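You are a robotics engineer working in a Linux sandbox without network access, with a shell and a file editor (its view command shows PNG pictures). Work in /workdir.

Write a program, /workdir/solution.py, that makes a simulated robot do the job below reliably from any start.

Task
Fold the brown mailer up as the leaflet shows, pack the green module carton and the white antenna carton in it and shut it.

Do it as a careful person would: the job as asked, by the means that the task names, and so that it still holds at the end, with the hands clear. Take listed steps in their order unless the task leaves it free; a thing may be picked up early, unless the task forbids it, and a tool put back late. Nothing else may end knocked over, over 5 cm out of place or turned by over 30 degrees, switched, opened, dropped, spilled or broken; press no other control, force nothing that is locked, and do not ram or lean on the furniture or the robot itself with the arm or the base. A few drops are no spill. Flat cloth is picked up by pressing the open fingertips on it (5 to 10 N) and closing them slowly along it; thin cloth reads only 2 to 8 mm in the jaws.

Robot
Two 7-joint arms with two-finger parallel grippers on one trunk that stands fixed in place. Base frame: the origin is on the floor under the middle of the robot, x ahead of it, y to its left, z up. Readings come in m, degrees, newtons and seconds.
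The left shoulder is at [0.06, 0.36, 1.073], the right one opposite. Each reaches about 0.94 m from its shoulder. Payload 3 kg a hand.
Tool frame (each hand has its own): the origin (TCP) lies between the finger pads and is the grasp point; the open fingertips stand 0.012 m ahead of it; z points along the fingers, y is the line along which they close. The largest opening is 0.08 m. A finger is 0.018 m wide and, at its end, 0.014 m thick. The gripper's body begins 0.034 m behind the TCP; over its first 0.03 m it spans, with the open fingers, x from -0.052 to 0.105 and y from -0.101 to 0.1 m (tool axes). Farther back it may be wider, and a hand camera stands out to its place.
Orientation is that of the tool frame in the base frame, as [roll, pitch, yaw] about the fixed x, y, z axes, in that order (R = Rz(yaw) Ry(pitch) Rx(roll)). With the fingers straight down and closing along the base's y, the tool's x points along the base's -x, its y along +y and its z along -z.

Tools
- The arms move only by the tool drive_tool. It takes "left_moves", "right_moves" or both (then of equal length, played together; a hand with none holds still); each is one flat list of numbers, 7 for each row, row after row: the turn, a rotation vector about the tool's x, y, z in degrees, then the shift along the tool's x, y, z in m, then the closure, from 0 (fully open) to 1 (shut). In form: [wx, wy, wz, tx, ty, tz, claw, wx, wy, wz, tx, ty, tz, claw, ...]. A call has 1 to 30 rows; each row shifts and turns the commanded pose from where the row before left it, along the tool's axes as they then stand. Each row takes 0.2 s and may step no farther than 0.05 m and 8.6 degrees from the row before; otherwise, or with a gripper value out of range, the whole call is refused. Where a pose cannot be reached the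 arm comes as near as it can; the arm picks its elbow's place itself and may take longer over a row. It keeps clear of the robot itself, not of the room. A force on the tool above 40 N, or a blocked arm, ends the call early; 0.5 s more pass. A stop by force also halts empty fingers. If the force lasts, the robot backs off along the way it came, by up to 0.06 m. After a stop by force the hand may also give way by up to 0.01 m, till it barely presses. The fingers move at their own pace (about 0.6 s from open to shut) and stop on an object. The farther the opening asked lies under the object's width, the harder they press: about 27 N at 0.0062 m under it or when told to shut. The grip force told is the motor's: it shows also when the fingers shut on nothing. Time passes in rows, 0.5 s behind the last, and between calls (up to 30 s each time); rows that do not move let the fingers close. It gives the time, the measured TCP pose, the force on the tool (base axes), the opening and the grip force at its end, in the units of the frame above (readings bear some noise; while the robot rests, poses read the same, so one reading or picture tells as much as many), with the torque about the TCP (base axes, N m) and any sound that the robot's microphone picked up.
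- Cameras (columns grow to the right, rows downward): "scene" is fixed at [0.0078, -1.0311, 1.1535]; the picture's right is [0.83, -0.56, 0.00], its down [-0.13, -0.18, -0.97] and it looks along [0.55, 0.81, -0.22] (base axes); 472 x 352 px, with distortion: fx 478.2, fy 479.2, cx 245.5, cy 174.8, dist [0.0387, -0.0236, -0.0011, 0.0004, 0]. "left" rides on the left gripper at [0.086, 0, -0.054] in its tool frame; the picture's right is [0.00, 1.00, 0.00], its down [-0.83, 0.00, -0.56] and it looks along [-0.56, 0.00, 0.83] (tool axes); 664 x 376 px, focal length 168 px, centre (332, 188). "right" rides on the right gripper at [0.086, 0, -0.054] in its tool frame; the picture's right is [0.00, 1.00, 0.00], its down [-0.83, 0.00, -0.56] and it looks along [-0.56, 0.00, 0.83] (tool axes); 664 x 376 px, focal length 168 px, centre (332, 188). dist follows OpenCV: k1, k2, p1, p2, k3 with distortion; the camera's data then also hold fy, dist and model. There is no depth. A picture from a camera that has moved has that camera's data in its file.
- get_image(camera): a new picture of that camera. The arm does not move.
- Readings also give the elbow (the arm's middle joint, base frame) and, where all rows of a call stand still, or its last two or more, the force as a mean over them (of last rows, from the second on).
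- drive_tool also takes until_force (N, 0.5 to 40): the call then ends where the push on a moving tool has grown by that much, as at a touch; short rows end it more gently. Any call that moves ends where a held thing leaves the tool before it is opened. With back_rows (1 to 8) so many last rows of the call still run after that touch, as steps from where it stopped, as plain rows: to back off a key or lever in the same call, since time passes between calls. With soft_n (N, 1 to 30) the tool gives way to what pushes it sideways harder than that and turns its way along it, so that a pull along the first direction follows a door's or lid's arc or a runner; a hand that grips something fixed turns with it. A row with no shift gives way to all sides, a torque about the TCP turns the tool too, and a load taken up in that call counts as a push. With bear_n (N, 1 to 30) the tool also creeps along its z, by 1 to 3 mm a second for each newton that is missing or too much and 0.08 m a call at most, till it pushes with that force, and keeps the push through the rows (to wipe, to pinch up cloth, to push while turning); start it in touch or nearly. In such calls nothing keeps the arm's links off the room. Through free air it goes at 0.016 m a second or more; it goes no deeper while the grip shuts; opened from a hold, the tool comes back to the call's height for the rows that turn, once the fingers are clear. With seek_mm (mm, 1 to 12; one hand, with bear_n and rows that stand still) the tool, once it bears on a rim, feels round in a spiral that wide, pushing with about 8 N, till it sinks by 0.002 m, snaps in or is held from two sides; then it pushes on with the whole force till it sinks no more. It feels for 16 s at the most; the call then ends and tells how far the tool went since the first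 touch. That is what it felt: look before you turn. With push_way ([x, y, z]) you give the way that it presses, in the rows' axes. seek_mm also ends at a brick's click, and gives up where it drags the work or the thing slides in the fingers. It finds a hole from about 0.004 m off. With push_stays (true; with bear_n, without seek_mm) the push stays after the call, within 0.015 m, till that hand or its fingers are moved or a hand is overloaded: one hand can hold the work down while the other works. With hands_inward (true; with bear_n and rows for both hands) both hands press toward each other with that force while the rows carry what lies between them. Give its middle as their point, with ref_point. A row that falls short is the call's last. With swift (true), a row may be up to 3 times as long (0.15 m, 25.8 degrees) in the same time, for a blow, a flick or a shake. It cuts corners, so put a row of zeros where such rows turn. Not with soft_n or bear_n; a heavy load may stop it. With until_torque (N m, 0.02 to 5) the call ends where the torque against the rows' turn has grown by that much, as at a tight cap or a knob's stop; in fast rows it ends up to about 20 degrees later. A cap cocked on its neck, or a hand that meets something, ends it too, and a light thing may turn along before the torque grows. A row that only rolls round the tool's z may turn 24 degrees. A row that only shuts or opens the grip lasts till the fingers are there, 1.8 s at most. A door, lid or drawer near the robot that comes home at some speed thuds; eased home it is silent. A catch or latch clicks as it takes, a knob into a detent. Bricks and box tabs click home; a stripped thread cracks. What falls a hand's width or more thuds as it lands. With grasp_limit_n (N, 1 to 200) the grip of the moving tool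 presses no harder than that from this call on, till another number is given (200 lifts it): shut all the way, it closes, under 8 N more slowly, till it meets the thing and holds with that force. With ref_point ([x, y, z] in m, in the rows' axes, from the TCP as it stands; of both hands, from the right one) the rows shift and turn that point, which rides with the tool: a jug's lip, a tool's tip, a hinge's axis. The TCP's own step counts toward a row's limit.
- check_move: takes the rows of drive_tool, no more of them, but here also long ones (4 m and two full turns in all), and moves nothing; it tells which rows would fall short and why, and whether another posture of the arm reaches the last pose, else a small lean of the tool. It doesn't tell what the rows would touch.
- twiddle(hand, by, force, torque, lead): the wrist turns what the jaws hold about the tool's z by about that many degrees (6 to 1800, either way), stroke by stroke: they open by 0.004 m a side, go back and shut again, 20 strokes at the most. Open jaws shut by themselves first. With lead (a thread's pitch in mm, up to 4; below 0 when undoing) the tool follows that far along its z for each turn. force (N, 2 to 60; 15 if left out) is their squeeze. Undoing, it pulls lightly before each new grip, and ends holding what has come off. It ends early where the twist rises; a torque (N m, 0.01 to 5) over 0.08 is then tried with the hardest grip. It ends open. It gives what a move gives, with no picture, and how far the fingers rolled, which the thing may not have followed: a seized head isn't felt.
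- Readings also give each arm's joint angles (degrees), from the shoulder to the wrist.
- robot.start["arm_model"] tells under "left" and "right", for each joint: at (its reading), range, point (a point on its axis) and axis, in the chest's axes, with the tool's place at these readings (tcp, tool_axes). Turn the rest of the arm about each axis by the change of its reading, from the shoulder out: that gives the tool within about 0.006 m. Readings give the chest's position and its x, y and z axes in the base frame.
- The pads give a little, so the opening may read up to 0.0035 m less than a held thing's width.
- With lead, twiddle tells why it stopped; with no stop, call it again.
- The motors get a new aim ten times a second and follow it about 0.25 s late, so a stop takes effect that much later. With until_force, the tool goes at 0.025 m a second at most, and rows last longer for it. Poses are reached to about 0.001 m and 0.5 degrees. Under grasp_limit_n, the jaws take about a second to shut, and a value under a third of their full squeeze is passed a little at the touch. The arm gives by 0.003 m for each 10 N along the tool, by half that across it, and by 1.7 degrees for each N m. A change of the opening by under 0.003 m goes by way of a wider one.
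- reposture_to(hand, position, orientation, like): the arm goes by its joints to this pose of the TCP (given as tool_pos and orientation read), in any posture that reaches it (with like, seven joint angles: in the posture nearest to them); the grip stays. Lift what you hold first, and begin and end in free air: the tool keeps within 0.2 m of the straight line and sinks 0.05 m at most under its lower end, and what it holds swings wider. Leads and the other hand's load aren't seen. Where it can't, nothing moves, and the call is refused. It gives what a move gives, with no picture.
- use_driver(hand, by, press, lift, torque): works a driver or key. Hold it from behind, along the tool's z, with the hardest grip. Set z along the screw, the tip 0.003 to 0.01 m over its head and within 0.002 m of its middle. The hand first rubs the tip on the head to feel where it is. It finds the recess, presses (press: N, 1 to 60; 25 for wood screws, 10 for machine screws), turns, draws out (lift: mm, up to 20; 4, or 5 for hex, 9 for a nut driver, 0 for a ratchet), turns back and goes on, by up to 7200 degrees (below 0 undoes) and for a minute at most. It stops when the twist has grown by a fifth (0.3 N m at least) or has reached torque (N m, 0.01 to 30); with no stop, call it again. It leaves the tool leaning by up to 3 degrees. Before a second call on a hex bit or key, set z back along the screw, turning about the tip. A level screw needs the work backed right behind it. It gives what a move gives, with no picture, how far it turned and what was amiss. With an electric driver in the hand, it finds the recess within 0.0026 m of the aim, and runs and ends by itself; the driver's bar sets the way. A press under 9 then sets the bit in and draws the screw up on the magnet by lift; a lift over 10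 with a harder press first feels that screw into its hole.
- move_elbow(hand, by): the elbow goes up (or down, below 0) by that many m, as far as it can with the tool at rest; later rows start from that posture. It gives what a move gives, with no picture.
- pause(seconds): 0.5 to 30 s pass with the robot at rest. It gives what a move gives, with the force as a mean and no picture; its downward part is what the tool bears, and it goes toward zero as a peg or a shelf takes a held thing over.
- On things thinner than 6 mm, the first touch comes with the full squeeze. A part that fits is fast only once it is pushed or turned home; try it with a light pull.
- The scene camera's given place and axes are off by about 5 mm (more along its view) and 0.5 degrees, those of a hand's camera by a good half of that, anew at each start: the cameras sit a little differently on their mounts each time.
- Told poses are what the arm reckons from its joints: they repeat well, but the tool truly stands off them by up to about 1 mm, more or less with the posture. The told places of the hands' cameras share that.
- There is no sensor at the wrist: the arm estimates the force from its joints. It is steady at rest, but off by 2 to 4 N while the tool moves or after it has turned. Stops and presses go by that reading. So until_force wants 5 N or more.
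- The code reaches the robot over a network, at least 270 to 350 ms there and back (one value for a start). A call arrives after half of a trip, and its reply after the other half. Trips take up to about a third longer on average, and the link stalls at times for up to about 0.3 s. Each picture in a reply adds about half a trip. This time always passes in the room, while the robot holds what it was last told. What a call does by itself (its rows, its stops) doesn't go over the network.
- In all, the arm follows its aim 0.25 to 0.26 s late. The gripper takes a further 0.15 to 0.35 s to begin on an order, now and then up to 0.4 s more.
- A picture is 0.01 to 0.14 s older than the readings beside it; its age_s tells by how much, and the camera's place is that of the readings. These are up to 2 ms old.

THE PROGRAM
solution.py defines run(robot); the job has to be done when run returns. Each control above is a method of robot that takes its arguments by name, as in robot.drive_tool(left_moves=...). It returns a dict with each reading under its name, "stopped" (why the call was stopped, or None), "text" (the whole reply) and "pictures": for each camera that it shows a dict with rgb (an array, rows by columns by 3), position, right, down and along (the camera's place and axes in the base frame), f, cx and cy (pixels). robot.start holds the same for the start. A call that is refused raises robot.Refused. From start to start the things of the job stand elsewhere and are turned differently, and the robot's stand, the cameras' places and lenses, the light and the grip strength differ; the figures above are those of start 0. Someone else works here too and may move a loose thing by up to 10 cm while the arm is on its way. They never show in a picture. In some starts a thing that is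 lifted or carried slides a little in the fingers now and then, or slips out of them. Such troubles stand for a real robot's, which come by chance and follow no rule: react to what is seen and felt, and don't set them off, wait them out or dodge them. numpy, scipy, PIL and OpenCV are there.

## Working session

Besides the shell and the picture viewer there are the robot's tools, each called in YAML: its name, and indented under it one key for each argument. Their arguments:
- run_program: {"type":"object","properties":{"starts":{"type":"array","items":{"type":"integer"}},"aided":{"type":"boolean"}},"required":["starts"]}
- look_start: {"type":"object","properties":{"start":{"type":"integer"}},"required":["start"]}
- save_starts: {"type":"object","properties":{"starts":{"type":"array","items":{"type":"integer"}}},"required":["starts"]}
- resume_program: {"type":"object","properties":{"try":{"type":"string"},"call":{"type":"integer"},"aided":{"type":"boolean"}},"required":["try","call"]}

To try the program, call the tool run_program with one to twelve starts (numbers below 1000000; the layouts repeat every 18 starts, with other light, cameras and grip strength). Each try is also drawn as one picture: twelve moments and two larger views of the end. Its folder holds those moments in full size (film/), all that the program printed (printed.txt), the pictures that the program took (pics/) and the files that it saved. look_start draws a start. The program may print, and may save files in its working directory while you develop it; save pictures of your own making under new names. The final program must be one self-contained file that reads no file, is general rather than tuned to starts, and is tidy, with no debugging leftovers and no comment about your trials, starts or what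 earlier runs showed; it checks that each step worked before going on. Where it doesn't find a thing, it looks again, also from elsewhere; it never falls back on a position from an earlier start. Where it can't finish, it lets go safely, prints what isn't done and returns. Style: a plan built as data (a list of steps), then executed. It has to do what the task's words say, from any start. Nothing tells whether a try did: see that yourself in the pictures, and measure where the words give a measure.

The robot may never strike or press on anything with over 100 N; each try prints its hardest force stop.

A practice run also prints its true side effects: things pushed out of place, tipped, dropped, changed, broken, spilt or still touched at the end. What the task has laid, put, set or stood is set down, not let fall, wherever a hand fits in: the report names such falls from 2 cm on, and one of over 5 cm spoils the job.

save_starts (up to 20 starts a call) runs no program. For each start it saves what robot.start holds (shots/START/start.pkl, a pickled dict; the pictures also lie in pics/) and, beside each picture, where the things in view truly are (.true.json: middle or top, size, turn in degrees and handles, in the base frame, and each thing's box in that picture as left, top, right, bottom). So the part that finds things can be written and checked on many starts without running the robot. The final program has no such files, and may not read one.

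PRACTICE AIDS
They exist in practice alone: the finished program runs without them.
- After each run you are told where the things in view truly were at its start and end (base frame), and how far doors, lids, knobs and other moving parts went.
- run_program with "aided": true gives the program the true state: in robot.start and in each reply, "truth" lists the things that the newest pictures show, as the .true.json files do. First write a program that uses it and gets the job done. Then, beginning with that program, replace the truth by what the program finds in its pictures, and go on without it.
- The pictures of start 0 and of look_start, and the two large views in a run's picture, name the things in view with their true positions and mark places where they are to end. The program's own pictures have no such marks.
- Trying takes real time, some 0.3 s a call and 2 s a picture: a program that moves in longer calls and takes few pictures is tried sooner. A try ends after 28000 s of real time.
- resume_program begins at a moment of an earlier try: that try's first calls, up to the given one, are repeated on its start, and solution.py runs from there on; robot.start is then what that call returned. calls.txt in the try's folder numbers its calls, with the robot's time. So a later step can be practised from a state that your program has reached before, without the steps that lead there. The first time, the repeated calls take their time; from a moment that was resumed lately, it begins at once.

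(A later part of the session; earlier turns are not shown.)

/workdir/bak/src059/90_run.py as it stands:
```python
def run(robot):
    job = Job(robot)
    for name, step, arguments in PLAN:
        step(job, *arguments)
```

```bash
cd /workdir && sed -n 1,330p src/50_job.py
```

```text
REST = (560, -300, TABLE + 170, 90, 0, -20, 80)
REST_POSTURE = (3, 8, 0, 136, 31, 41, -112)
OUTLOOKS = [(590, -190, TABLE + 150, 145, 0, 0, 80), (430, -230, TABLE + 250, 0, 0, 0, 80)]
FRONT_FLAP = Flap((58, -FLOOR_V), (0, -1), WALL)
BACK_FLAP = Flap((0, FLOOR_V), (0, 1), WALL)
SIDE_FLAP = Flap((FLOOR_U, 0), (1, 0), SIDE)
# Where parts of the hands come down near the table while they fold, in the box frame.
HANDS_ROOM = np.array([(u, v, 0) for v, far in ((-250, 90), (-180, 90), (-110, 290), (-15, 385), (15, 385), (100, 250))
                       for u in span(-far, far, 20)])


def shoulder(hand):
    return vec(60, -360 * hand)


class Job:
    def __init__(self, robot):
        self.robot = robot
        self.arms = Arms(robot)
        self.cameras = {name: Camera(2 if name == "scene" else 1) for name in CAMERAS}
        self.box = self.work = self.room = None
        self.bends = {name: 0.0 for name in PANELS}
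        self.cartons = {}
        self.holds = {}
        self.carried = {}

    # Looking.

    def look(self, *names):
        return [View(self.robot.get_image(camera=name)["pictures"][name], self.cameras[name]) for name in names or CAMERAS]

    def look_round(self):
        """Pictures of the whole table, taken by both hands from several sides."""
        views = []
        for way in OUTLOOKS:
            self.arms.move({hand: [mirrored_base(hand, way)] for hand in HANDS})
            views += self.look("left", "right")
        self.rest(LEFT, RIGHT)
        return views + self.look()

    def locate(self, *doubtful):
        """Look where the mailer is and how it is bent; tells how far it has moved."""
        before = self.box.pose
        pose, self.bends = follow(self.look(), before, self.bends, doubtful)
        self.box = Frame(*pose)
        return np.linalg.norm((pose - before) * [1, 1, 2])

    def expect(self, name, likely, least, most=125):
        self.bends[name] = likely
        self.locate(name)
        if not least <= self.bends[name] <= most:
            raise Trouble(f"the panel stands at {self.bends[name]:.0f} degrees")

    # Moves in the box frame.

    def go(self, hand, *ways, step=40.0):
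        self.go_both({hand: ways}, step)

    def go_both(self, paths, step=40.0):
        self.arms.move({hand: [self.box.to_base(vec(*way)) for way in ways] for hand, ways in paths.items()}, step)

    def aim(self, hand):
        return self.box.to_local(self.arms.aim[hand])

    def felt(self, hand):
        return self.box.to_local(self.arms.felt(hand))

    def approach(self, ways):
        """Go to way points beside the mailer and follow it, should it have been moved meanwhile."""
        for _ in range(3):
            self.go_both({hand: [way] for hand, way in ways.items()})
            if self.holds or self.locate() < 8:
                return
        raise Trouble("the mailer does not stay in its place")

    def hop(self, hand, way, height=110.0):
        """Go up, across and down to a way point."""
        up, over = self.aim(hand), vec(*way)
        over[2] = max(over[2] + 14, height)
        if up[2] < height:
            self.go(hand, raised(up, height - up[2]))
        self.approach({hand: over})
        self.go(hand, raised(way, 14), raised(way, 4), way)
        self.arms.settle(hand)

    def shift(self, hand, u=0.0, v=0.0, z=0.0, step=40.0):
        self.go(hand, self.aim(hand) + [u, v, z, 0, 0, 0, 0], step=step)

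    def grip(self, hand, gap):
        self.arms.move({hand: [np.r_[self.arms.aim[hand][:6], gap]]})
        return self.arms.felt(hand)[6]

    def seize(self, hand, width, what):
        if not -3.5 < self.grip(hand, 0) - width < 3 or self.arms.felt(hand)[6] < 1:
            raise Trouble(f"the {what} is not in the jaws")

    def let_go(self, hand, gap=60.0, back=45.0):
        self.grip(hand, gap)
        way = self.arms.aim[hand].copy()
        way[:3] -= back * tool_axes(way)[:, 2]
        self.arms.move({hand: [way]}, 15)
        self.holds.pop(hand, None)

    def rest(self, *hands):
        """Take hands off the mailer and out to their own sides, from where their cameras see the work."""
        paths = {}
        for hand in hands:
            if self.holds.get(hand) == "flat":
                self.shift(hand, z=15, step=6)
            elif hand in self.holds:
                self.let_go(hand, 46)
            self.holds.pop(hand, None)
            up, way = self.arms.aim[hand].copy(), mirrored_base(hand, REST)
            if np.abs(up - way).max() > 1:
                up[2] = max(up[2], TABLE + 110)
                paths[hand] = [up, way]
        if paths:
            self.arms.move(paths)
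        for hand in paths:
            self.arms.reposture(hand, paths[hand][-1], REST_POSTURE)

    def recover(self, doubtful):
        """Set down what is carried, let go of the mailer, draw back and look again."""
        for hand, grasp in list(self.carried.items()):
            if self.arms.felt(hand)[6] > 12:
                self.shift(hand, z=max(100 - self.aim(hand)[2], 0), step=15)
                self.arms.move({hand: [raised(grasp, 95)]}, 20)
                self.set_down(hand, self.box.to_local(grasp))
            self.carried.pop(hand, None)
        for hand in sorted(HANDS, key=lambda hand: hand in self.holds):
            if np.hypot(*self.aim(hand)[:2]) < 260 and hand not in self.holds:
                self.let_go(hand, max(self.arms.aim[hand][6], 24))
            self.rest(hand)
        if self.box:
            self.locate(*doubtful)

    # Holding the mailer.

    def press(self, hand, u, v, yaw, lean, depth, gap=0.0):
        """Hold the blank down with fingers that lean toward their camera."""
        way = vec(u, v, CARD + 9 * sin(lean), yaw, lean * sin(yaw), -lean * cos(yaw), gap)
        self.hop(hand, raised(way, 8), 50)
        self.holds[hand] = "flat"
        self.go(hand, raised(way, -depth), step=2)

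    def hold_flat(self, hand):
        """Press the side wall, while it still lies flat, on the table."""
        if self.holds.get(hand) != "flat":
            self.rest(hand)
            self.press(hand, 190 * hand, 0, 90 * hand, lean=22, depth=8, gap=66)
        self.rest(-hand)

    def hold_wall(self, hand, wall):
        """Pinch the front wall, which sets it upright, or the finished side wall, and bear on it."""
        way, width, short = {"front wall": ((50, -FLOOR_V, 45, 90, 30, 0, 30), CARD, 8),
                             "side wall": ((95, -38, 47, 0, 0, -8, 30), RIDGE + CARD, 0)}[wall]
        if self.holds.get(hand) != wall:
            self.rest(LEFT, RIGHT)
            self.hop(hand, mirrored(hand, way) + [0, -short, 0, 0, 0, 0, 30], 85)
            self.holds[hand] = wall
            self.go(hand, mirrored(hand, way), step=4)
            self.seize(hand, width, wall)
            self.shift(hand, z=-5, step=2)

    # Handling the cartons.

    def find_carton(self, colour):
        """Look for a carton from where the hands rest and then from higher up on either side."""
        pose = spot_carton(self.look(), colour)
        for hand in sorted(HANDS, key=lambda hand: hand * self.cartons[colour][1]):
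            if pose is None:
                self.arms.move({hand: [mirrored_base(hand, (450, -330, TABLE + 220, 0, 0, 0, 80))]})
                pose = spot_carton(self.look(HANDS[hand]), colour)
                self.rest(hand)
        return pose

    def pick(self, colour, pose):
        """Take a carton up by its long sides; tells with which hand."""
        hand, width = RIGHT if pose[1] < 0 else LEFT, CARTONS[colour][1]

        def grasping(x, y, heading):
            away = vec(x, y) - shoulder(hand)
            lean = -away / np.linalg.norm(away) * np.clip((np.linalg.norm(away) - 750) / 4, 0, 24)
            return vec(x, y, TABLE + 6, wrap(heading, 50 * hand, 180), *lean, width + 22)

        self.arms.move({hand: [raised(grasping(*pose), 100)]})
        for _ in range(4):
            self.arms.move({hand: [raised(grasping(*pose), 40)]}, 25)
            before, pose = pose, spot_carton(self.look(HANDS[hand]), colour)
            if pose is None:
                raise Trouble(f"the {colour} carton is no longer under the hand")
            if np.linalg.norm(pose[:2] - before[:2]) < 6 and abs(wrap(pose[2] - before[2], 0, 180)) < 8:
                break
        grasp = grasping(*pose)
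        grasp[3] = wrap(grasp[3], self.arms.aim[hand][3], 180)
        self.arms.settle(hand)
        self.arms.move({hand: [raised(grasp, 20), grasp]}, 7)
        self.seize(hand, width, f"{colour} carton")
        self.carried[hand] = np.r_[grasp[:6], 0]
        self.shift(hand, z=18, step=9)
        return hand

    def set_down(self, hand, place):
        """Lower the carried carton till it stands, open the jaws and rise."""
        self.go(hand, raised(place, 36), raised(place, 24), step=15)
        self.arms.settle(hand)
        for height in (16, 10, 5, 1, -1.5):
            self.go(hand, raised(place, height), step=2)
            if self.felt(hand)[2] - self.aim(hand)[2] > 2:
                break
        width = self.felt(hand)[6]
        self.grip(hand, width + 12)
        del self.carried[hand]
        self.shift(hand, z=100, step=15)
        if width < 12:
            raise Trouble("the carton has slipped out of the jaws")

    def is_packed(self, colour, hand):
        """Look into the mailer from above."""
        self.go(hand, (20 * hand, 0, 115, 0, 0, 0, 80))
        view, = self.look(HANDS[hand])
        floor = np.stack(np.meshgrid(span(-84, 84, CELL), span(-52, 56, CELL), [CARD + CARTONS[colour][2]]), -1)[:, :, 0]
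        self.shift(hand, u=260 * hand)
        self.rest(hand)
        return carton_among(view, self.box.point(floor), colour)

    # The steps.

    def survey(self):
        self.rest(LEFT, RIGHT)
        views = self.look_round()
        pose = fit(views, MAILER, search(views[2:], self.bends, vec(560, 0, 0), 288, 180), self.bends)[0]
        pose, _, share = fit(views, MAILER, pose, self.bends, cameras=list(self.cameras.values()))
        self.cartons = {colour: spot_carton(views, colour) for colour in CARTONS}
        if share < 0.6 or any(found is None for found in self.cartons.values()):
            for camera in self.cameras.values():
                camera.mount = np.zeros(6)
            raise Trouble("the mailer or a carton is not seen")
        self.box = Frame(*pose)
        self.room = room_on_table(views[:-1], [(MAILER, pose), *zip(CARTON_SHAPES.values(), self.cartons.values())])
        behind = GRID[(self.room == 0) & (GRID[..., 0] > 600)]
        places = np.c_[np.arange(470, 410, -5) + BLANK_MIDDLE, np.zeros(12)]
        roomy = np.r_[distances(places[:-1], behind) > BLANK_RADIUS + 12, True]
        self.work = Frame(places[roomy][0, 0] - BLANK_MIDDLE, 0, 0)

    def slide_path(self, heading):
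        """Frames that take the blank's middle to the work place and then turn it to the heading."""
        first, last = (frame.point((0, BLANK_MIDDLE, 0))[:2] for frame in (self.box, self.work))
        keys = (*first, wrap(self.box.heading)), (*last, wrap(self.box.heading)), (*last, heading)
        return [Frame(x - BLANK_MIDDLE * cos(a), y - BLANK_MIDDLE * sin(a), a) for x, y, a in blend(*np.array(keys) * [1, 1, 2.5], step=9) / [1, 1, 2.5]]

    def clear_room(self):
        """Set cartons aside that lie where the blank or the hands have to pass."""
        frames = self.slide_path(0) if self.bends["front"] < 10 else [self.box]
        busy = np.vstack([MAILER.spots(frame.pose, self.bends)[0][::4] for frame in frames] + [frames[-1].point(HANDS_ROOM)])
        views = self.look()
        for colour in CARTONS:
            pose = spot_carton(views, colour)
            if pose is None and distances(self.cartons[colour], busy) < 58:
                pose = self.find_carton(colour)
            if pose is None:
                continue
            self.cartons[colour] = pose
            if distances(pose, busy) > 58:
                continue
            others = np.array([other for name, other in self.cartons.items() if name != colour])
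            reach = np.linalg.norm(GRID[..., :2] - shoulder(RIGHT if pose[1] < 0 else LEFT), axis=-1)
            spare = np.min([distances(GRID, busy) - 60, self.room - 56, distances(GRID, others) - 120, 740 - reach, reach - 330], 0)
            merit = np.minimum(spare, 15) - np.linalg.norm(GRID[..., :2] - pose[:2], axis=-1) / 30
            x, y, _ = GRID[np.unravel_index(merit.argmax(), merit.shape)]
            hand = self.pick(colour, pose)
            place = vec(x, y, TABLE + 6, 0, 0, 0, 0)
            self.arms.move({hand: [raised(place, 18)]}, 20)
            self.set_down(hand, self.box.to_local(place))
            self.cartons[colour] = vec(x, y, 0)
            self.rest(hand)

    def square_up(self):
        """Slide the blank to the work place with a fingertip in either notch between ear and wing."""
        for _ in range(4):
            heading = wrap(self.box.heading)
            if abs(heading) < 4 and np.linalg.norm(self.box.origin - self.work.origin) < 12:
                return
            side, goal = (1, 0) if abs(heading) < 100 else (-1, 88 * np.sign(heading))
            ways = {hand: mirrored(side * hand, (136, 137, 0.6, 90, 0, 0, 0)) for hand in HANDS}
            outer = {hand: mirrored(side * hand, (150, 141, 0.6, 90, 0, 0, 0)) for hand in HANDS}
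            before = self.box.origin
            self.approach({hand: raised(way, 60) for hand, way in outer.items()})
            if np.linalg.norm(self.box.origin - before) > 15:
                raise Trouble("the blank has been moved")
            self.go_both({hand: [raised(way, 16), raised(way, 6)] for hand, way in outer.items()})
            for hand in HANDS:
                self.arms.settle(hand)
            self.go_both({hand: [outer[hand], ways[hand]] for hand in HANDS}, 1.3)
            frames = self.slide_path(goal)
            self.arms.move({hand: [frame.to_base(way) for frame in frames] for hand, way in ways.items()})
            self.box = frames[-1]
            self.go_both({hand: [raised(way, 1), raised(way, 40)] for hand, way in outer.items()}, 10)
            self.rest(LEFT, RIGHT)
            self.locate()
        raise Trouble("the blank does not follow the fingers")

    def lift_edge(self, hand, flap, hold):
        """Lift a flat flap by friction on its edge, so that it stays a little off the table."""
        length = flap.length

        def corner(r, z):
            return flap.way(r + 9, z + 0.3, -2)

        def stuck():
            return ((self.felt(hand) - self.aim(hand))[:2]) @ flap.outward

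        self.hop(hand, corner(length - 29, 9), 60)
        self.go(hand, corner(length - 29, 0.5), step=1.2)
        table = self.felt(hand)[2] - CARD + 0.2
        self.holds[hand] = "flat"
        self.press(-hand, *hold, depth=8.5)
        del self.holds[hand]
        self.go(hand, corner(length - 29, 8), corner(length + 7, 8), corner(length + 7, 3), step=8)
        z, slack = table + 0.6, 2.0
        self.go(hand, corner(length + 7, z), step=0.8)
        for r in np.arange(length + 5, length - 12, -1.2):
            z = max(z + 0.6 * (table + 0.3 - self.felt(hand)[2]), table - 1)
            self.go(hand, corner(r, z), step=1.5)
            slack = min(slack, stuck())
            if stuck() - slack > 2:
                break
        else:
            raise Trouble("the flap's edge was not felt")
        offset = r + stuck() - slack - length
```

```bash
cd /workdir && sed -n 330,620p src/50_job.py; cat src/90_run.py
```

```text
        offset = r + stuck() - slack - length
        angles = np.r_[0, span(0, 52, 5)]
        radii = length - np.interp(angles, [0, 10, 30, 50], [6, 7.5, 6.5, 4.5])
        arc = [corner(offset + r * cos(a), z + r * sin(a)) for a, r in zip(angles, radii)]
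        away = np.r_[flap.outward, 0, 0, 0, 0, 0]
        brace = self.aim(-hand) + 4 * away
        self.go_both({hand: arc, -hand: [brace] * len(arc)})
        lifted = stuck() - slack > 1.8
        self.go_both({hand: [arc[-1] + 5 * away, arc[-1] + 0.7 * length * away],
                      -hand: [brace + raised(-3 * away, 2)] * 2}, 8)
        if not lifted:
            raise Trouble("the flap's edge slipped off the fingers")

    def raise_front(self):
        """Get the open jaws round the front wall's edge, shut them and turn the wall upright."""
        flap, gap, depth, hold = FRONT_FLAP, 36.0, 20.0, (48, 20, 180, 27)

        def round_edge(at, lean):
            r = flap.length * cos(at) + CARD / 2 * sin(at) - depth * sin(lean) - gap / 2 * cos(lean)
            z = CARD / 2 * (1 - cos(at)) + flap.length * sin(at) - depth * cos(lean) + gap / 2 * sin(lean)
            return flap.way(r, z, lean, 90, gap)

        if self.bends["front"] < 19:
            self.lift_edge(RIGHT, flap, hold)
        else:
            self.press(LEFT, *hold, depth=6.5)
        first = max(self.bends["front"], 25)
        angle = max(first + 20, 62)
        leans = min(27, 100 - angle), 90 - angle
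        self.hop(RIGHT, round_edge(first, leans[0]) + np.r_[20 * flap.outward, 0, 0, 0, 0, 0])
        self.go(RIGHT, *[round_edge(a, np.interp(a, [first, angle - 15], leans)) for a in span(first, angle - 15)], step=4)
        self.seize(RIGHT, CARD, "front wall")
        self.holds[RIGHT] = "edge"
        self.rest(LEFT)
        start, crease = self.aim(RIGHT), np.r_[flap.crease, CARD / 2]
        self.go(RIGHT, *[np.r_[crease + turn(-a, 0, 0) @ (start[:3] - crease), start[3:5], start[5] + a, 0]
                         for a in span(0, 90 - angle)], step=8)

    def raise_back(self):
        """Hold the back wall down and turn the floor up by the pinched front wall, to break their crease."""
        held = self.aim(RIGHT)
        hold = vec(-60, FLOOR_V + 32, CARD + 6, 180, -21, 21, 0)

        def tilted(angle):
            return held + [0, 2 * FLOOR_V * (1 - cos(angle)), 2 * FLOOR_V * sin(angle), 0, 0, 0, 0]

        self.hop(LEFT, raised(hold, 8), 70)
        self.go(LEFT, raised(hold, -9), step=2)
        self.go(RIGHT, *map(tilted, span(0, 88)), step=8)
        self.go(RIGHT, *map(tilted, span(88, 42)), step=12)
        self.go(LEFT, raised(hold, 15), step=6)
        self.go(LEFT, hold + [-140, 0, 60, 0, 0, 0, 0])
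        self.rest(LEFT)
        self.go(RIGHT, *map(tilted, span(42, 3)), step=12)
        self.go(RIGHT, tilted(0.5), step=1.5)
        self.hold_flat(LEFT)
        self.bends["front"] = 50
        self.expect("back", 35, 24)

    def fold_back_wall(self):
        def pushing(angle, radius, u, lean_u, lean_v):
            return touching(BACK_FLAP.behind(angle, radius, u), -90, lean_u, lean_v)

        def sweep(*keys, step):
            self.go(RIGHT, *[pushing(*key) for key in blend(*keys)], step=step)

        self.hold_flat(LEFT)
        self.hop(RIGHT, pushing(18, 135, 165, 55, 0), 130)
        sweep((18, 135, 165, 55, 0), (18, 135, 110, 55, 0), (35, 138, 110, 60, 0), (70, 145, 108, 58, 20),
              (125, 140, 106, 50, 28), (125, 130, 70, 35, 32), (125, 55, 30, 20, 32), step=12)
        sweep((125, 55, 30, 20, 32), (157, 55, 30, 20, 28), step=3)
        self.robot.pause(seconds=12)
        sweep((157, 55, 30, 20, 28), (125, 55, 30, 20, 32), (105, 130, 70, 35, 32), (100, 140, 106, 50, 28),
              (70, 145, 108, 58, 20), (70, 145, 190, 58, 20), step=12)
        self.rest(RIGHT)
        self.bends.update({("back ear", side): -20 for side in HANDS})
        self.expect("back", 91, 80)

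    def fold_front_wall(self):
        def pushing(angle):
            early = np.interp(angle, [70, 135], [1, 0])
            return touching(FRONT_FLAP.behind(angle, 55, -28), 45 * early, -6 * early, -12 - 15 * early)

        self.hold_flat(LEFT)
        between = (80, -100, 120, 50, -15, -5, 0)
        self.go(RIGHT, between)
        self.hop(RIGHT, pushing(35))
        self.go(RIGHT, *map(pushing, span(35, 135)), step=5)
        self.go(RIGHT, *map(pushing, span(135, 157)), step=3)
        self.robot.pause(seconds=12)
        self.go(RIGHT, *map(pushing, span(157, 70, 10)), step=10)
        self.go(RIGHT, raised(pushing(70), 50), between)
        self.rest(RIGHT)
        self.bends.update({("front ear", side): -20 for side in HANDS})
        self.expect("front", 91, 80)

    def fold_back_ear(self, hand):
        def pushing(angle, radius, z, *stance):
            spot = outside(vec(EAR_U, FLOOR_V, z), vec(1, 0, 0), vec(0, -1, 0), angle, radius)
            return mirrored(hand, touching(spot, *stance))

        keys = [(-48, 58, 36, 108, 40, 12), (0, 48, 36, 84, 42, -4), (40, 48, 35, 62, 32, -4), (62, 48, 32, 35, 12, 0),
                (80, 48, 30, 0, 0, 0), (110, 46, 30, 0, -4, -3), (140, 45, 30, 0, -4, -10), (185, 45, 30, 0, -4, -10)]
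        path = [pushing(*key) for key in blend(*keys)]
        self.hold_flat(-hand)
        self.go(hand, path[0] + mirrored(hand, (50, 0, 20, 0, 0, 0, 0)), path[0])
        self.go(hand, *path, step=8)
        self.robot.pause(seconds=1)
        self.go(hand, *[pushing(*key) for key in blend(keys[-1], keys[-2], (60, 55, 30, 0, 0, 0), step=10)])
        self.shift(hand, u=70 * hand, v=-20, z=60)
        self.rest(hand)
        self.expect(("back ear", hand), 97, 50)

    def fold_front_ear(self, hand):
        def pushing(angle, radius, z, *stance):
            spot = outside(vec(EAR_U, -FLOOR_V, z), vec(1, 0, 0), vec(0, 1, 0), angle, radius)
            return mirrored(hand, touching(spot, *stance))

        keys = [(-48, 48, 9, 0, 18, 0), (0, 60, 9, 0, 18, -3), (35, 54, 9, 0, 18, 0), (70, 46, 22, 0, 8, 4),
                (100, 42, 24, 0, 0, 4), (150, 42, 24, 0, 0, 4), (185, 42, 24, 0, 0, 4)]
        path = [pushing(*key) for key in blend(*keys, step=8)]
        self.hold_flat(-hand)
        self.hop(hand, path[0])
        self.go(hand, *path, step=8)
        self.robot.pause(seconds=1)
        self.go(hand, *[pushing(*key) for key in blend(keys[-1], keys[-3], (70, 50, 30, 0, 0, 4), step=10)])
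        self.rest(hand)
        self.expect(("front ear", hand), 97, 50)

    def straighten_back(self, hand):
        def pushing(angle):
            return mirrored(hand, touching(BACK_FLAP.behind(angle, 135, 120), 90, 55, 12))

        self.hold_flat(-hand)
        self.go(hand, pushing(52) + mirrored(hand, (70, 0, 0, 0, 0, 0, 0)), pushing(52))
        self.go(hand, *map(pushing, span(52, 89)), pushing(75), step=8)
        self.shift(hand, u=70 * hand)
        self.rest(LEFT, RIGHT)
        self.expect("back", 88, 76)

    def roll_side(self, hand):
        """Tilt the box to get a finger under the side wall, raise that and roll it over the ears."""
        self.hold_wall(-hand, "front wall")
        held, rear = raised(self.aim(-hand), 5), vec(0, FLOOR_V, 0)

        def tilted(angle):
            return np.r_[rear + turn(-angle, 0, 0) @ (held[:3] - rear), stance(turn(-angle, 0, 0) @ box_axes(held)), 0]

        def raising(angle):
            lean = np.interp(angle, [5, 20, 50, 90], [24, 38, 38, 12])
            spot = SIDE_FLAP.behind(angle, np.interp(angle, [5, 20, 45], [129, 122, 114]), 0)
            return mirrored(hand, touching(spot, np.interp(angle, [35, 70], [90, 0]), lean, 0))

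        def straddling(pad_u, z, clear=1.5):
            gap = FLOOR_U + CARD / 2 + clear - pad_u
            return vec(pad_u + gap / 2, 0, z, 0, 0, 0, gap)

        self.hop(hand, raising(5.5) + mirrored(hand, (20, 0, 0, 0, 0, 0, 0)))
        self.go(-hand, *map(tilted, span(0, 25)), step=8)
        self.go(hand, raising(5.5), step=4)
        self.go(-hand, *map(tilted, span(25, 3)), step=8)
        self.go(-hand, held, raised(held, -5), step=2)
        self.go(hand, *map(raising, span(5.5, 90)), step=12)
        over = [(90, 0, 108, 0, 5, 0, 0), (78, 0, 96, 0, 0, 0, 0), straddling(74, 84, 24), straddling(77, 66, 27),
                straddling(77, 64, 27), straddling(56, 62, 6), straddling(54, 50, 4), straddling(60, 38),
                straddling(70, 30), straddling(77, 28), straddling(91, 35, 0)]
        for part in (over[:5], over[5:8], over[8:]):
            self.go(hand, *[mirrored(hand, way) for way in part], step=5)
        self.seat_tabs(hand)

    def seat_tabs(self, hand):
        """Keep the rolled wall together with a light pinch and press its ridge down with the palm."""
        before = self.arms.clicks
        for gap in (8, 11.5, 6, 11.5, 8.5, 12):
            self.go(hand, mirrored(hand, (95, 0, 28, 0, 0, 0, gap)), step=4)
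            self.go(hand, *[mirrored(hand, (95, 0, 10, 0, 0, 0, gap))] * 3, step=1.5)
            if self.arms.clicks > before:
                break
        self.shift(hand, z=13, step=4)
        self.let_go(hand, 30, 60)
        self.rest(LEFT, RIGHT)
        self.bends.update({(name, hand): 90 for name in ("front ear", "back ear", "ridge", "inner")}, front=89)
        self.expect(("outer", hand), 90, 82)
        self.bends["outer", hand] = 90

    def pack(self, colour, side):
        pose = self.find_carton(colour)
        if pose is None:
            hand = side
        else:
            hand, lean = self.pick(colour, pose), 12
            place = mirrored(side, (33, 3, CARD + 6 + CARTONS[colour][1] / 2 * sin(lean), 0, -lean, 0, 0))
            self.go(hand, mirrored(hand, (230, 0, 30, 0, 0, 0, 0)), step=20)
            self.locate()
            self.go(hand, mirrored(hand, (200, 0, 88, 0, 0, 0, 0)), raised(place, 76), step=20)
            self.set_down(hand, place)
        if not self.is_packed(colour, hand):
            raise Trouble(f"the {colour} carton is not seen in the mailer")

    def lid_hinge(self):
        return vec(0, FLOOR_V + WALL * cos(self.bends["back"]), CARD / 2 + WALL * sin(self.bends["back"]))

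    def on_lid(self, hand, u, along, inward, axes, gap):
        """A way point given in the lid's own frame, in which the lid stands upright at v = 0."""
        lid, hinge = turn(self.bends["back"] + self.bends["lid"] - 90, 0, 0), self.lid_hinge()
        return mirrored(hand, np.r_[hinge + lid @ vec(u, -inward, along), stance(lid @ axes), gap])

    def fold_tuck(self, hand):
        def pinching(angle, u=64, gap=0):
            axes = turn(angle, 0, 0) @ box_axes(vec(0, 0, 0, -90, 80, 0, 0))
            return self.on_lid(hand, u, LID + 38 * cos(angle), 38 * sin(angle), axes, gap)

        self.hold_wall(-hand, "side wall")
        first = self.bends["tuck"]
        self.go(hand, pinching(first, 200, 60), pinching(first, 100, 60))
        self.go(hand, pinching(first, gap=60), step=10)
        self.seize(hand, CARD, "tuck flap")
        self.go(hand, *map(pinching, span(first, 95)))
        self.go(hand, *map(pinching, span(95, 55, 8)))
        self.let_go(hand, 50, 120)
        self.rest(hand)
        self.expect("tuck", 48, 30)

    def fold_wing(self, hand):
        axes = box_axes(vec(0, 0, 0, -90, 80, 0, 0))

        def pushing(angle, radius, gap):
            point, normal = outside(vec(WING_U, 0), vec(1, 0), vec(0, 1), angle, radius)
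            u, inward = point + 7 * abs(normal[1]) * normal
            return self.on_lid(hand, u, 62, inward - 7 - gap / 2, axes, gap)

        self.hold_wall(-hand, "side wall")
        keys = [(-30, 52, 60), (10, 46, 60), (40, 46, 60), (90, 42, 60), (135, 40, 60)]
        path = [pushing(*key) for key in blend(*keys)]
        self.go(hand, path[0] + mirrored(hand, (70, 0, 10, 0, 0, 0, 0)), path[0])
        self.go(hand, *path, step=6)
        self.go(hand, *[self.on_lid(hand, u, 62, 2, axes, gap) for u, gap in ((55, 44), (52, 28), (51, 16), (51, 10))], step=2)
        self.robot.pause(seconds=2)
        self.grip(hand, 80)
        self.go(hand, pushing(100, 66, 80), step=8)
        self.shift(hand, u=120 * hand, step=15)
        self.rest(LEFT, RIGHT)
        self.expect(("wing", hand), 95, 75)

    def shut_lid(self):
        """Cradle the corner of lid and tuck in the open jaws and turn it down till the tuck is in."""

        def cradling(lid, tuck, gap=70.0, on_tuck=38.0):
            on_lid = np.sqrt(gap ** 2 - (on_tuck * sin(tuck)) ** 2) - on_tuck * cos(tuck)
            up, forward, hinge = vec(0, 0, 1), vec(0, -1, 0), vec(0, FLOOR_V + 1, CARD / 2 + WALL)
            front, _ = outside(hinge + LID * (cos(lid) * up + sin(lid) * forward), up, forward, lid + tuck, on_tuck)
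            across = outside(hinge, up, forward, lid, LID - on_lid)[0] - front
            lean = min(np.degrees(np.arctan2(-across[2], across[1])), np.interp(tuck, [25, 70], [35, 56]))
            return np.r_[front + gap / 2 * vec(0, cos(lean), -sin(lean)), 90, 0, lean, gap]

        hold = vec(-93.5, -10, RIM + 9, 90, -85, 0, 50)
        self.hop(LEFT, hold + [-60, 0, 6, 0, 0, 0, 0])
        self.go(LEFT, raised(hold, 6), step=15)
        self.holds[LEFT] = "flat"
        self.go(LEFT, raised(hold, -3), step=1.5)
        lid, tuck = max(self.bends["lid"], 0), self.bends["tuck"]
        self.hop(RIGHT, cradling(lid - 8, tuck - 23), 270)
        keys = (lid - 8, tuck - 23), (lid, tuck), (lid + 4, 107), (69, 107)
        self.go(RIGHT, *[cradling(*key) for key in blend(*keys)], step=6)
        self.go(RIGHT, (0, -29, self.aim(RIGHT)[2] + 3, 90, 0, 0, 80), (0, -29, RIM + 1, 90, 0, 0, 80), step=2)
        self.go(LEFT, raised(hold, 8), hold + [-90, 0, 30, 0, 0, 0, 0], step=15)
        self.rest(LEFT)
        self.shift(RIGHT, z=35)
        self.go(RIGHT, (0, -42, RIM + 30, 0, 0, 0, 70), (0, -42, RIM + 15, 0, 0, 0, 70))
        self.go(RIGHT, (0, -42, RIM - 4, 0, 0, 0, 70), step=1.5)
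        self.robot.pause(seconds=5)
        self.shift(RIGHT, z=20, step=3)
        self.rest(RIGHT)
        self.bends.update(back=90, tuck=90)
        self.expect("lid", 90, 84)


# After trouble in a step, its panels are looked at anew and the plan goes back by so many steps.
Step = namedtuple("Step", "name action arguments panels back", defaults=((), (), 0))

PLAN = [
    Step("find the things", Job.survey),
    Step("make room", Job.clear_room),
    Step("lay the blank square", Job.square_up, back=1),
    Step("keep the room clear", Job.clear_room),
    Step("raise the front wall", Job.raise_front, (), ["front"], back=3),
    Step("raise the back wall", Job.raise_back, (), ["back", "front"], back=1),
    Step("fold the back wall", Job.fold_back_wall, (), ["back"]),
    Step("fold the front wall", Job.fold_front_wall, (), ["front"]),
    Step("fold the right back ear", Job.fold_back_ear, [RIGHT], ["back", ("back ear", RIGHT)]),
    Step("fold the right front ear", Job.fold_front_ear, [RIGHT], ["front", ("front ear", RIGHT)]),
    Step("fold the left back ear", Job.fold_back_ear, [LEFT], ["back", ("back ear", LEFT)]),
    Step("fold the left front ear", Job.fold_front_ear, [LEFT], ["front", ("front ear", LEFT)]),
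    Step("set the back wall upright", Job.straighten_back, [LEFT], ["back"]),
    Step("keep the room clear", Job.clear_room),
    Step("lock the right side wall", Job.roll_side, [RIGHT], [("outer", RIGHT), ("ridge", RIGHT)]),
    Step("lock the left side wall", Job.roll_side, [LEFT], [("outer", LEFT), ("ridge", LEFT)]),
    Step("pack the green module carton", Job.pack, ["green", LEFT]),
    Step("pack the white antenna carton", Job.pack, ["white", RIGHT]),
    Step("fold the tuck flap", Job.fold_tuck, [RIGHT], ["tuck"]),
    Step("fold the right wing", Job.fold_wing, [RIGHT], [("wing", RIGHT)]),
    Step("fold the left wing", Job.fold_wing, [LEFT], [("wing", LEFT)]),
    Step("shut the lid", Job.shut_lid, (), ["lid", "tuck"]),
]
ATTEMPTS = 5


def run(robot):
    job = Job(robot)
    failures = [0] * len(PLAN)
    index = 0
    while index < len(PLAN) and max(failures) < ATTEMPTS:
        step = PLAN[index]
        try:
            step.action(job, *step.arguments)
            index += 1
        except (Trouble, robot.Refused) as trouble:
            print(f"Trouble in '{step.name}': {trouble}")
            failures[index] += 1
            index -= step.back
            for _ in range(3):
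                try:
                    job.recover(step.panels)
                    break
                except (Trouble, robot.Refused) as further:
                    print(f"Trouble in drawing back: {further}")
            else:
                break
    if index < len(PLAN):
        print("Not done: " + "; ".join(step.name for step in PLAN[index:]))
    else:
        print("The mailer is folded, packed and shut.")
```

```bash
cd /workdir && cat dev/debug.py dev/build.py dev/r.sh dev/dry.py dev/mont.py
```

```text
# ---- development wrapper ----
import pickle, base64, traceback, zlib
np.set_printoptions(precision=1,suppress=True,linewidth=200)
def log(*a): open('log.txt','a').write(' '.join(str(x) for x in a)+'\n')
def things(r):
    T=r.get('truth',[]); return T['things'] if isinstance(T,dict) else T
def abbr(n): return ''.join(w[0] for w in n[13:].split())
_last={}
def changes(r,full=False):
    out=[]
    for t in things(r):
        if t['name']=='brown mailer': k,v='box',(*[round(x*1000) for x in t['centre']],round(wrap(t['yaw']+90)),t['tilt'])
        elif t['name'].startswith('brown mailer') and 'now' in t: k,v=abbr(t['name']),round(t['now'])
        elif 'carton' in t['name'] and 'centre' in t: k,v=t['name'][0].upper(),(*[round(x*1000) for x in t['centre']],round(t['yaw']),t['tilt'])
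        else: continue
        if (full and v) or np.abs(np.array(_last.get(k,0))-v).max()>1: out.append('%s=%s'%(k,str(v).replace(' ',''))); _last[k]=v
    return ' '.join(sorted(out))
QUIET=[0]
def tr(k,r=None):
    for t in things(r or JOB.arms.reading):
        if t['name'].startswith('brown mailer') and abbr(t['name'])==k: return t
_drive=Arms.drive
def drive(s,paths,*a):
    try: _drive(s,paths,*a)
    finally:
        B=JOB.box or Frame(0,0,90); o=[]
        for h,ws in paths.items():
            c=B.to_local(ws[-1]); e=B.to_local(s.felt(h))-c
            o+=[HANDS[h][0].upper(),' '.join('%d'%round(x) for x in c)]+(['err',e[:6] if abs(e[3:6]).max()>1.2 else e[:3]] if abs(e[:6]).max()>1.2 else [])+(['w%.1f'%(e[6]+c[6])] if abs(e[6])>.6 else [])
            if JOINTS: o+=[[round(x) for x in s.reading[HANDS[h]+'_joint angles']]]
        if not QUIET[0]: log(s.reading['t'],*o,'|',changes(s.reading),*[l[:100] for l in s.reading['text'].split('\n') if not l.startswith(('left','right','t:','chest'))])
Arms.drive=drive
_rep=Arms.reposture
def rep(s,h,w,l):
    t=s.reading['t']; _rep(s,h,w,l)
    if s.reading['t']>t: log(s.reading['t'],'reposture',h,(s.felt(h)-s.aim[h])[:6],[round(x) for x in s.reading[HANDS[h]+'_joint angles']])
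Arms.reposture=rep
PIV={'back wall':(0,61.5),'front wall':(0,-61.5),'left outer wall':(-98.3,0),'right outer wall':(98.3,0)}
def true_frame(r):
    p=[];q=[]
    for t in things(r):
        if not t['name'].startswith('brown mailer'): continue
        n=t['name'][13:]
        if n=='':
            c=complex(*t['centre'][:2])*1000; p+=[-50,50]; q+=[c+k*np.exp(1j*np.radians(t['yaw'])) for k in (-50,50)]
        if n in PIV: p.append(complex(*PIV[n])); q.append(complex(*t['pivot'][:2])*1000)
    if len(p)<2: return None
    p=np.array(p);q=np.array(q); r=((q-q.mean())*np.conj(p-p.mean())).sum(); r/=abs(r); o=q.mean()-r*p.mean()
    return Frame(o.real,o.imag,wrap(np.degrees(np.angle(r))+90))
NAMES={'fw':'front','bw':'back','l':'lid','tf':'tuck',**{c+k:(n,sd) for c,sd in(('l',-1),('r',1)) for k,n in dict(fe='front ear',be='back ear',lw='wing',ow='outer',wt='ridge',iw='inner').items()}}
def true_bends(r): return {NAMES[abbr(t['name'])]:t['now'] for t in things(r) if t['name'].startswith('brown mailer') and 'now' in t}

LOOKS=[];NPIC=[0];TR=[[]]
def _look(s,*names):
    R={n:s.robot.get_image(camera=n) for n in names or CAMERAS}; TR[0]=sum((things(r) for r in R.values()),[]); V=[]
    for n,r in R.items():
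        V.append(View(r['pictures'][n],s.cameras[n])); V[-1].n=(NPIC[0],n); NPIC[0]+=1
    return V
Job.look=_look
def rec(fn,views,*a):
    LOOKS.append(dict(fn=fn,step=CUR[0],n=[v.n for v in views],a=a,cams={k:dict(c.__dict__) for k,c in JOB.cameras.items()},truth=TR[0])); pickle.dump(LOOKS,open('looks.pkl','wb'))
INV={v:k for k,v in NAMES.items()}
_follow=follow
def follow(views,pose,bends,doubtful):
    rec('follow',views,pose,dict(bends),doubtful); p,b=_follow(views,pose,bends,doubtful); r={'truth':TR[0]}; T=true_frame(r); tb=true_bends(r)
    e=np.r_[p[:2]-T.pose[:2],wrap(p[2]-T.pose[2])] if T else vec(0)
    log('   see#%d'%(len(LOOKS)-1),p,'%.2f'%SHARE[0],*(['ERR',e] if np.abs(e).max()>1.5 else []),*['%s=%d/%s'%(INV[k],v,'%d'%tb[k] if k in tb else '?') for k,v in b.items() if k in doubtful or abs(tb.get(k,v)-v)>6],'|',changes(r))
    return p,b
_fit=fit;SHARE=[0]
def fit(*a,**k):
    r=_fit(*a,**k); SHARE[0]=r[2]; return r
_spot=spot_carton
def spot_carton(views,colour):
    rec('spot_carton',views,colour); p=_spot(views,colour); t=[t for t in TR[0] if t['name'].startswith(colour) and 'carton' in t['name']]
    e=np.r_[p[:2]-1000*vec(*t[0]['centre'][:2]),wrap(p[2]-t[0]['yaw'],0,180)] if t and p is not None else vec(0)
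    if p is None or abs(e).max()>2 or len(views)==1: log('   carton#%d'%(len(LOOKS)-1),colour,p,'%.2f'%SHARE[0],e)
    return p
_among=carton_among
def carton_among(view,*a):
    rec('carton_among',[view],*a); r=_among(view,*a); log('   among#%d'%(len(LOOKS)-1),r); return r or TRUTH
def snap(*cams):
    JOB.look(*(cams or ('scene',))); log('   snap',NPIC[0],changes({'truth':TR[0]}))
_init=Job.__init__
def init(job,robot):
    global JOB
    JOB=job; _init(job,robot)
    if STATE:
        st=pickle.loads(zlib.decompress(base64.b64decode(STATE))); job.arms.aim=st.pop('aim')
        for k,d in st.pop('cameras').items(): job.cameras[k].__dict__.update(d)
        job.__dict__.update({k:(Frame(*v[1:]) if isinstance(v,tuple) and v[:1]==('Frame',) else v) for k,v in st.items()})
Job.__init__=init
class Stop(Exception): pass
CUR=[-1];FAILS=[0]
def wrapped(i,step):
    def act(job,*a):
        if i<FIRST and CUR[0]<0: return
        CUR[0]=i
        st={k:(('Frame',*v.pose) if isinstance(v,Frame) else v) for k,v in job.__dict__.items() if k not in('robot','arms')}
        t=job.robot.pause(seconds=.5)['t']; st['aim']=job.arms.aim; st['cameras']={k:c.__dict__ for k,c in job.cameras.items()}
        if job.room is not None: st['room']=job.room.round().astype('i2')
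        if not __import__('os').path.exists('state_%d.pkl'%i): pickle.dump((t,zlib.compress(pickle.dumps(st))),open('state_%d.pkl'%i,'wb'))
        log('STEP',i,step.name,t)
        if i>LAST: raise Stop()
        try: step.action(job,*a)
        except Exception as e:
            known=isinstance(e,(Trouble,job.robot.Refused)); FAILS[0]+=1
            log('FAIL',repr(e)[:170] if known else traceback.format_exc(),[[round(x) for x in job.arms.reading[n+'_joint angles']] for n in ('left','right')]); snap('left','right','scene')
            if not known or FAILS[0]>MAXFAIL: raise Stop()
            raise
    return step._replace(action=act)
_run=run
def run(robot):
    PLAN[:]=[wrapped(i,s) for i,s in enumerate(PLAN+[Step('end',lambda j:0)])]
    try: _run(robot)
    except Stop: pass
def F(h): return vec(*JOB.arms.reading[HANDS[h]+'_force'])@JOB.box.axes
#!/usr/bin/env python3
# build.py [final] [from=RUN:STEP] [last=N] [truth=1] [joints=1]
import sys,glob,pickle,base64,os
os.chdir('/workdir')
o=dict(a.split('=') for a in sys.argv[1:] if '=' in a)
s=''.join(open(f).read() for f in sorted(glob.glob('src/*.py')))
if 'final' not in sys.argv:
    state='';first=0
    if 'from' in o:
        r,first=o['from'].split(':'); run=sorted(glob.glob('runs/'+r+'*'))[-1]
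        t,b=pickle.load(open(run+'/state_%s.pkl'%first,'rb')); state=base64.b64encode(b).decode()
        print('resume',run[5:],[l.split()[0] for l in open(run+'/calls.txt') if 'pause' in l and abs(float(l.split()[1])-t)<.26])
        first=o.get('first',first)
    s+='\nSTATE=%r;FIRST=%s;LAST=%s;TRUTH=%s;JOINTS=%s;MAXFAIL=%s\n'%(state,first,o.get('last',99),o.get('truth',0),o.get('joints',0),o.get('fails',4))+open('dev/debug.py').read()+(open('dev/exp.py').read() if 'exp' in sys.argv else '')
open('solution.py','w').write(s); compile(s,'solution.py','exec')
#!/bin/bash
# r.sh [start] : last run's log; env S (from step) E (to step) N C; V=1 shows drives
cd /workdir; P=${P:-$(ls runs | tail -1 | cut -c1-3)}
for R in $(ls runs | grep -E "^${P}_start${1:-.*}\$"); do echo "== $(date +%T) $R"
awk -v s=${S:-0} -v e=${E:-99} '/^STEP/{n=$2} n>=s&&n<=e' runs/$R/log.txt | if [ -n "$V" ]; then grep -v -E "^[0-9.]+ [RL] [^e]*\| $"; else grep -v -E "^[0-9.]+ [RLr]" | grep -v -E "see#[0-9]+ \[[^]]*\] 0.[5-9][0-9] \|" | sed -E 's/^STEP ([0-9]+) .* ([0-9]+)\.[0-9]$/S\1@\2/; s/ +/ /g; s/\|.*//' | tr -d '\n' | sed 's/FAIL/\nFAIL/g; s/S\([0-9]*@\)/ ;S\1/g'; echo; fi | tail -n ${N:-60} | cut -c1-${C:-3000}; done
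# offline dry run of the whole plan: joint margins per step
import sys; sys.path.insert(0,'/workdir/dev')
from kin import *
from lay import truth
g=lib();globals().update(g)
Job.seize=lambda s,h,w,n:s.grip(h,0)
Job.look=lambda s,*a:[0]
g['spot_carton']=lambda v,c:vec(650,330 if c=='green' else -330,20); g['carton_among']=lambda *a:True
_f=Job.felt
def felt(s,h):
    w=_f(s,h); w[6]=30
    if w[2]<70 and w[1]<-100: w[1]=min(w[1],-133)
    return w
Job.felt=felt
def tell(r): o='%d%s%s%s'%(*r.margin,' E%d'%r.E if r.E>1 else '',' j%d'%r.jump if r.jump>30 else '')+(' s%d'%r.sing if r.sing<7 else ''); r.sing=99; r.margin=(99,'');r.E=r.jump=0; return o
if __name__=='__main__':
  for x in map(float,sys.argv[1:]):
    r=Fake(); r.say=False; r.margin=(99,'');r.E=r.jump=0; j=Job(r); j.work=j.box=Frame(x,0,0); j.rest(LEFT,RIGHT); j.cartons={c:g['spot_carton'](0,c) for c in CARTONS}; o=[]
    for i,s in enumerate(PLAN):
        if s.action in (Job.survey,Job.clear_room,Job.square_up): continue
        s.action(j,*s.arguments); o.append('%d:%s'%(i,tell(r)))
    print(x,round(r.t),' | '.join(o))
  if len(sys.argv)==1:
    for n in range(18):
        t=truth(n)['brown mailer']; r=Fake(); r.say=False; j=Job(r); j.box=Frame(t['centre'][0]*1000,t['centre'][1]*1000,wrap(t['yaw']+90)); j.work=Frame(420 if n in(1,14) else 470,0,0)
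        j.rest(LEFT,RIGHT); j.square_up(); print(n,tell(r),round(r.t),end=' | ')
import sys,glob
from PIL import Image,ImageDraw
# usage: mont.py run_prefix [pattern] [from] [to] [cols] [scale]
run=sorted(glob.glob('/workdir/runs/'+sys.argv[1]+'*'))[-1]
pat=sys.argv[2] if len(sys.argv)>2 else ''
fs=[f for f in sorted(glob.glob(run+'/pics/*.png'),key=lambda f:int(f.split('/')[-1].split('_')[0])) if any(p in f.split('/')[-1] for p in pat.split(',')) and not f.split('/')[-1].startswith('000')]
a=int(sys.argv[3]) if len(sys.argv)>3 else 0
b=int(sys.argv[4]) if len(sys.argv)>4 else 999
cols=int(sys.argv[5]) if len(sys.argv)>5 else 2
sc=float(sys.argv[6]) if len(sys.argv)>6 else 1
print(len(fs)); fs=fs[a:b]
ims=[]
for f in fs:
    im=Image.open(f).convert('RGB')
    if 'scene' not in f: im=im.rotate(180)
    im=im.resize((int(im.width*sc),int(im.height*sc)),Image.LANCZOS)
    ImageDraw.Draw(im).text((3,3),f.split('/')[-1],fill=(255,0,0)); ims.append(im)
W=max(i.width for i in ims);H=max(i.height for i in ims)
M=Image.new('RGB',(W*cols,H*((len(ims)+cols-1)//cols)))
for i,im in enumerate(ims): M.paste(im,((i%cols)*W,(i//cols)*H))
M.save('/workdir/pics/m.png')
```

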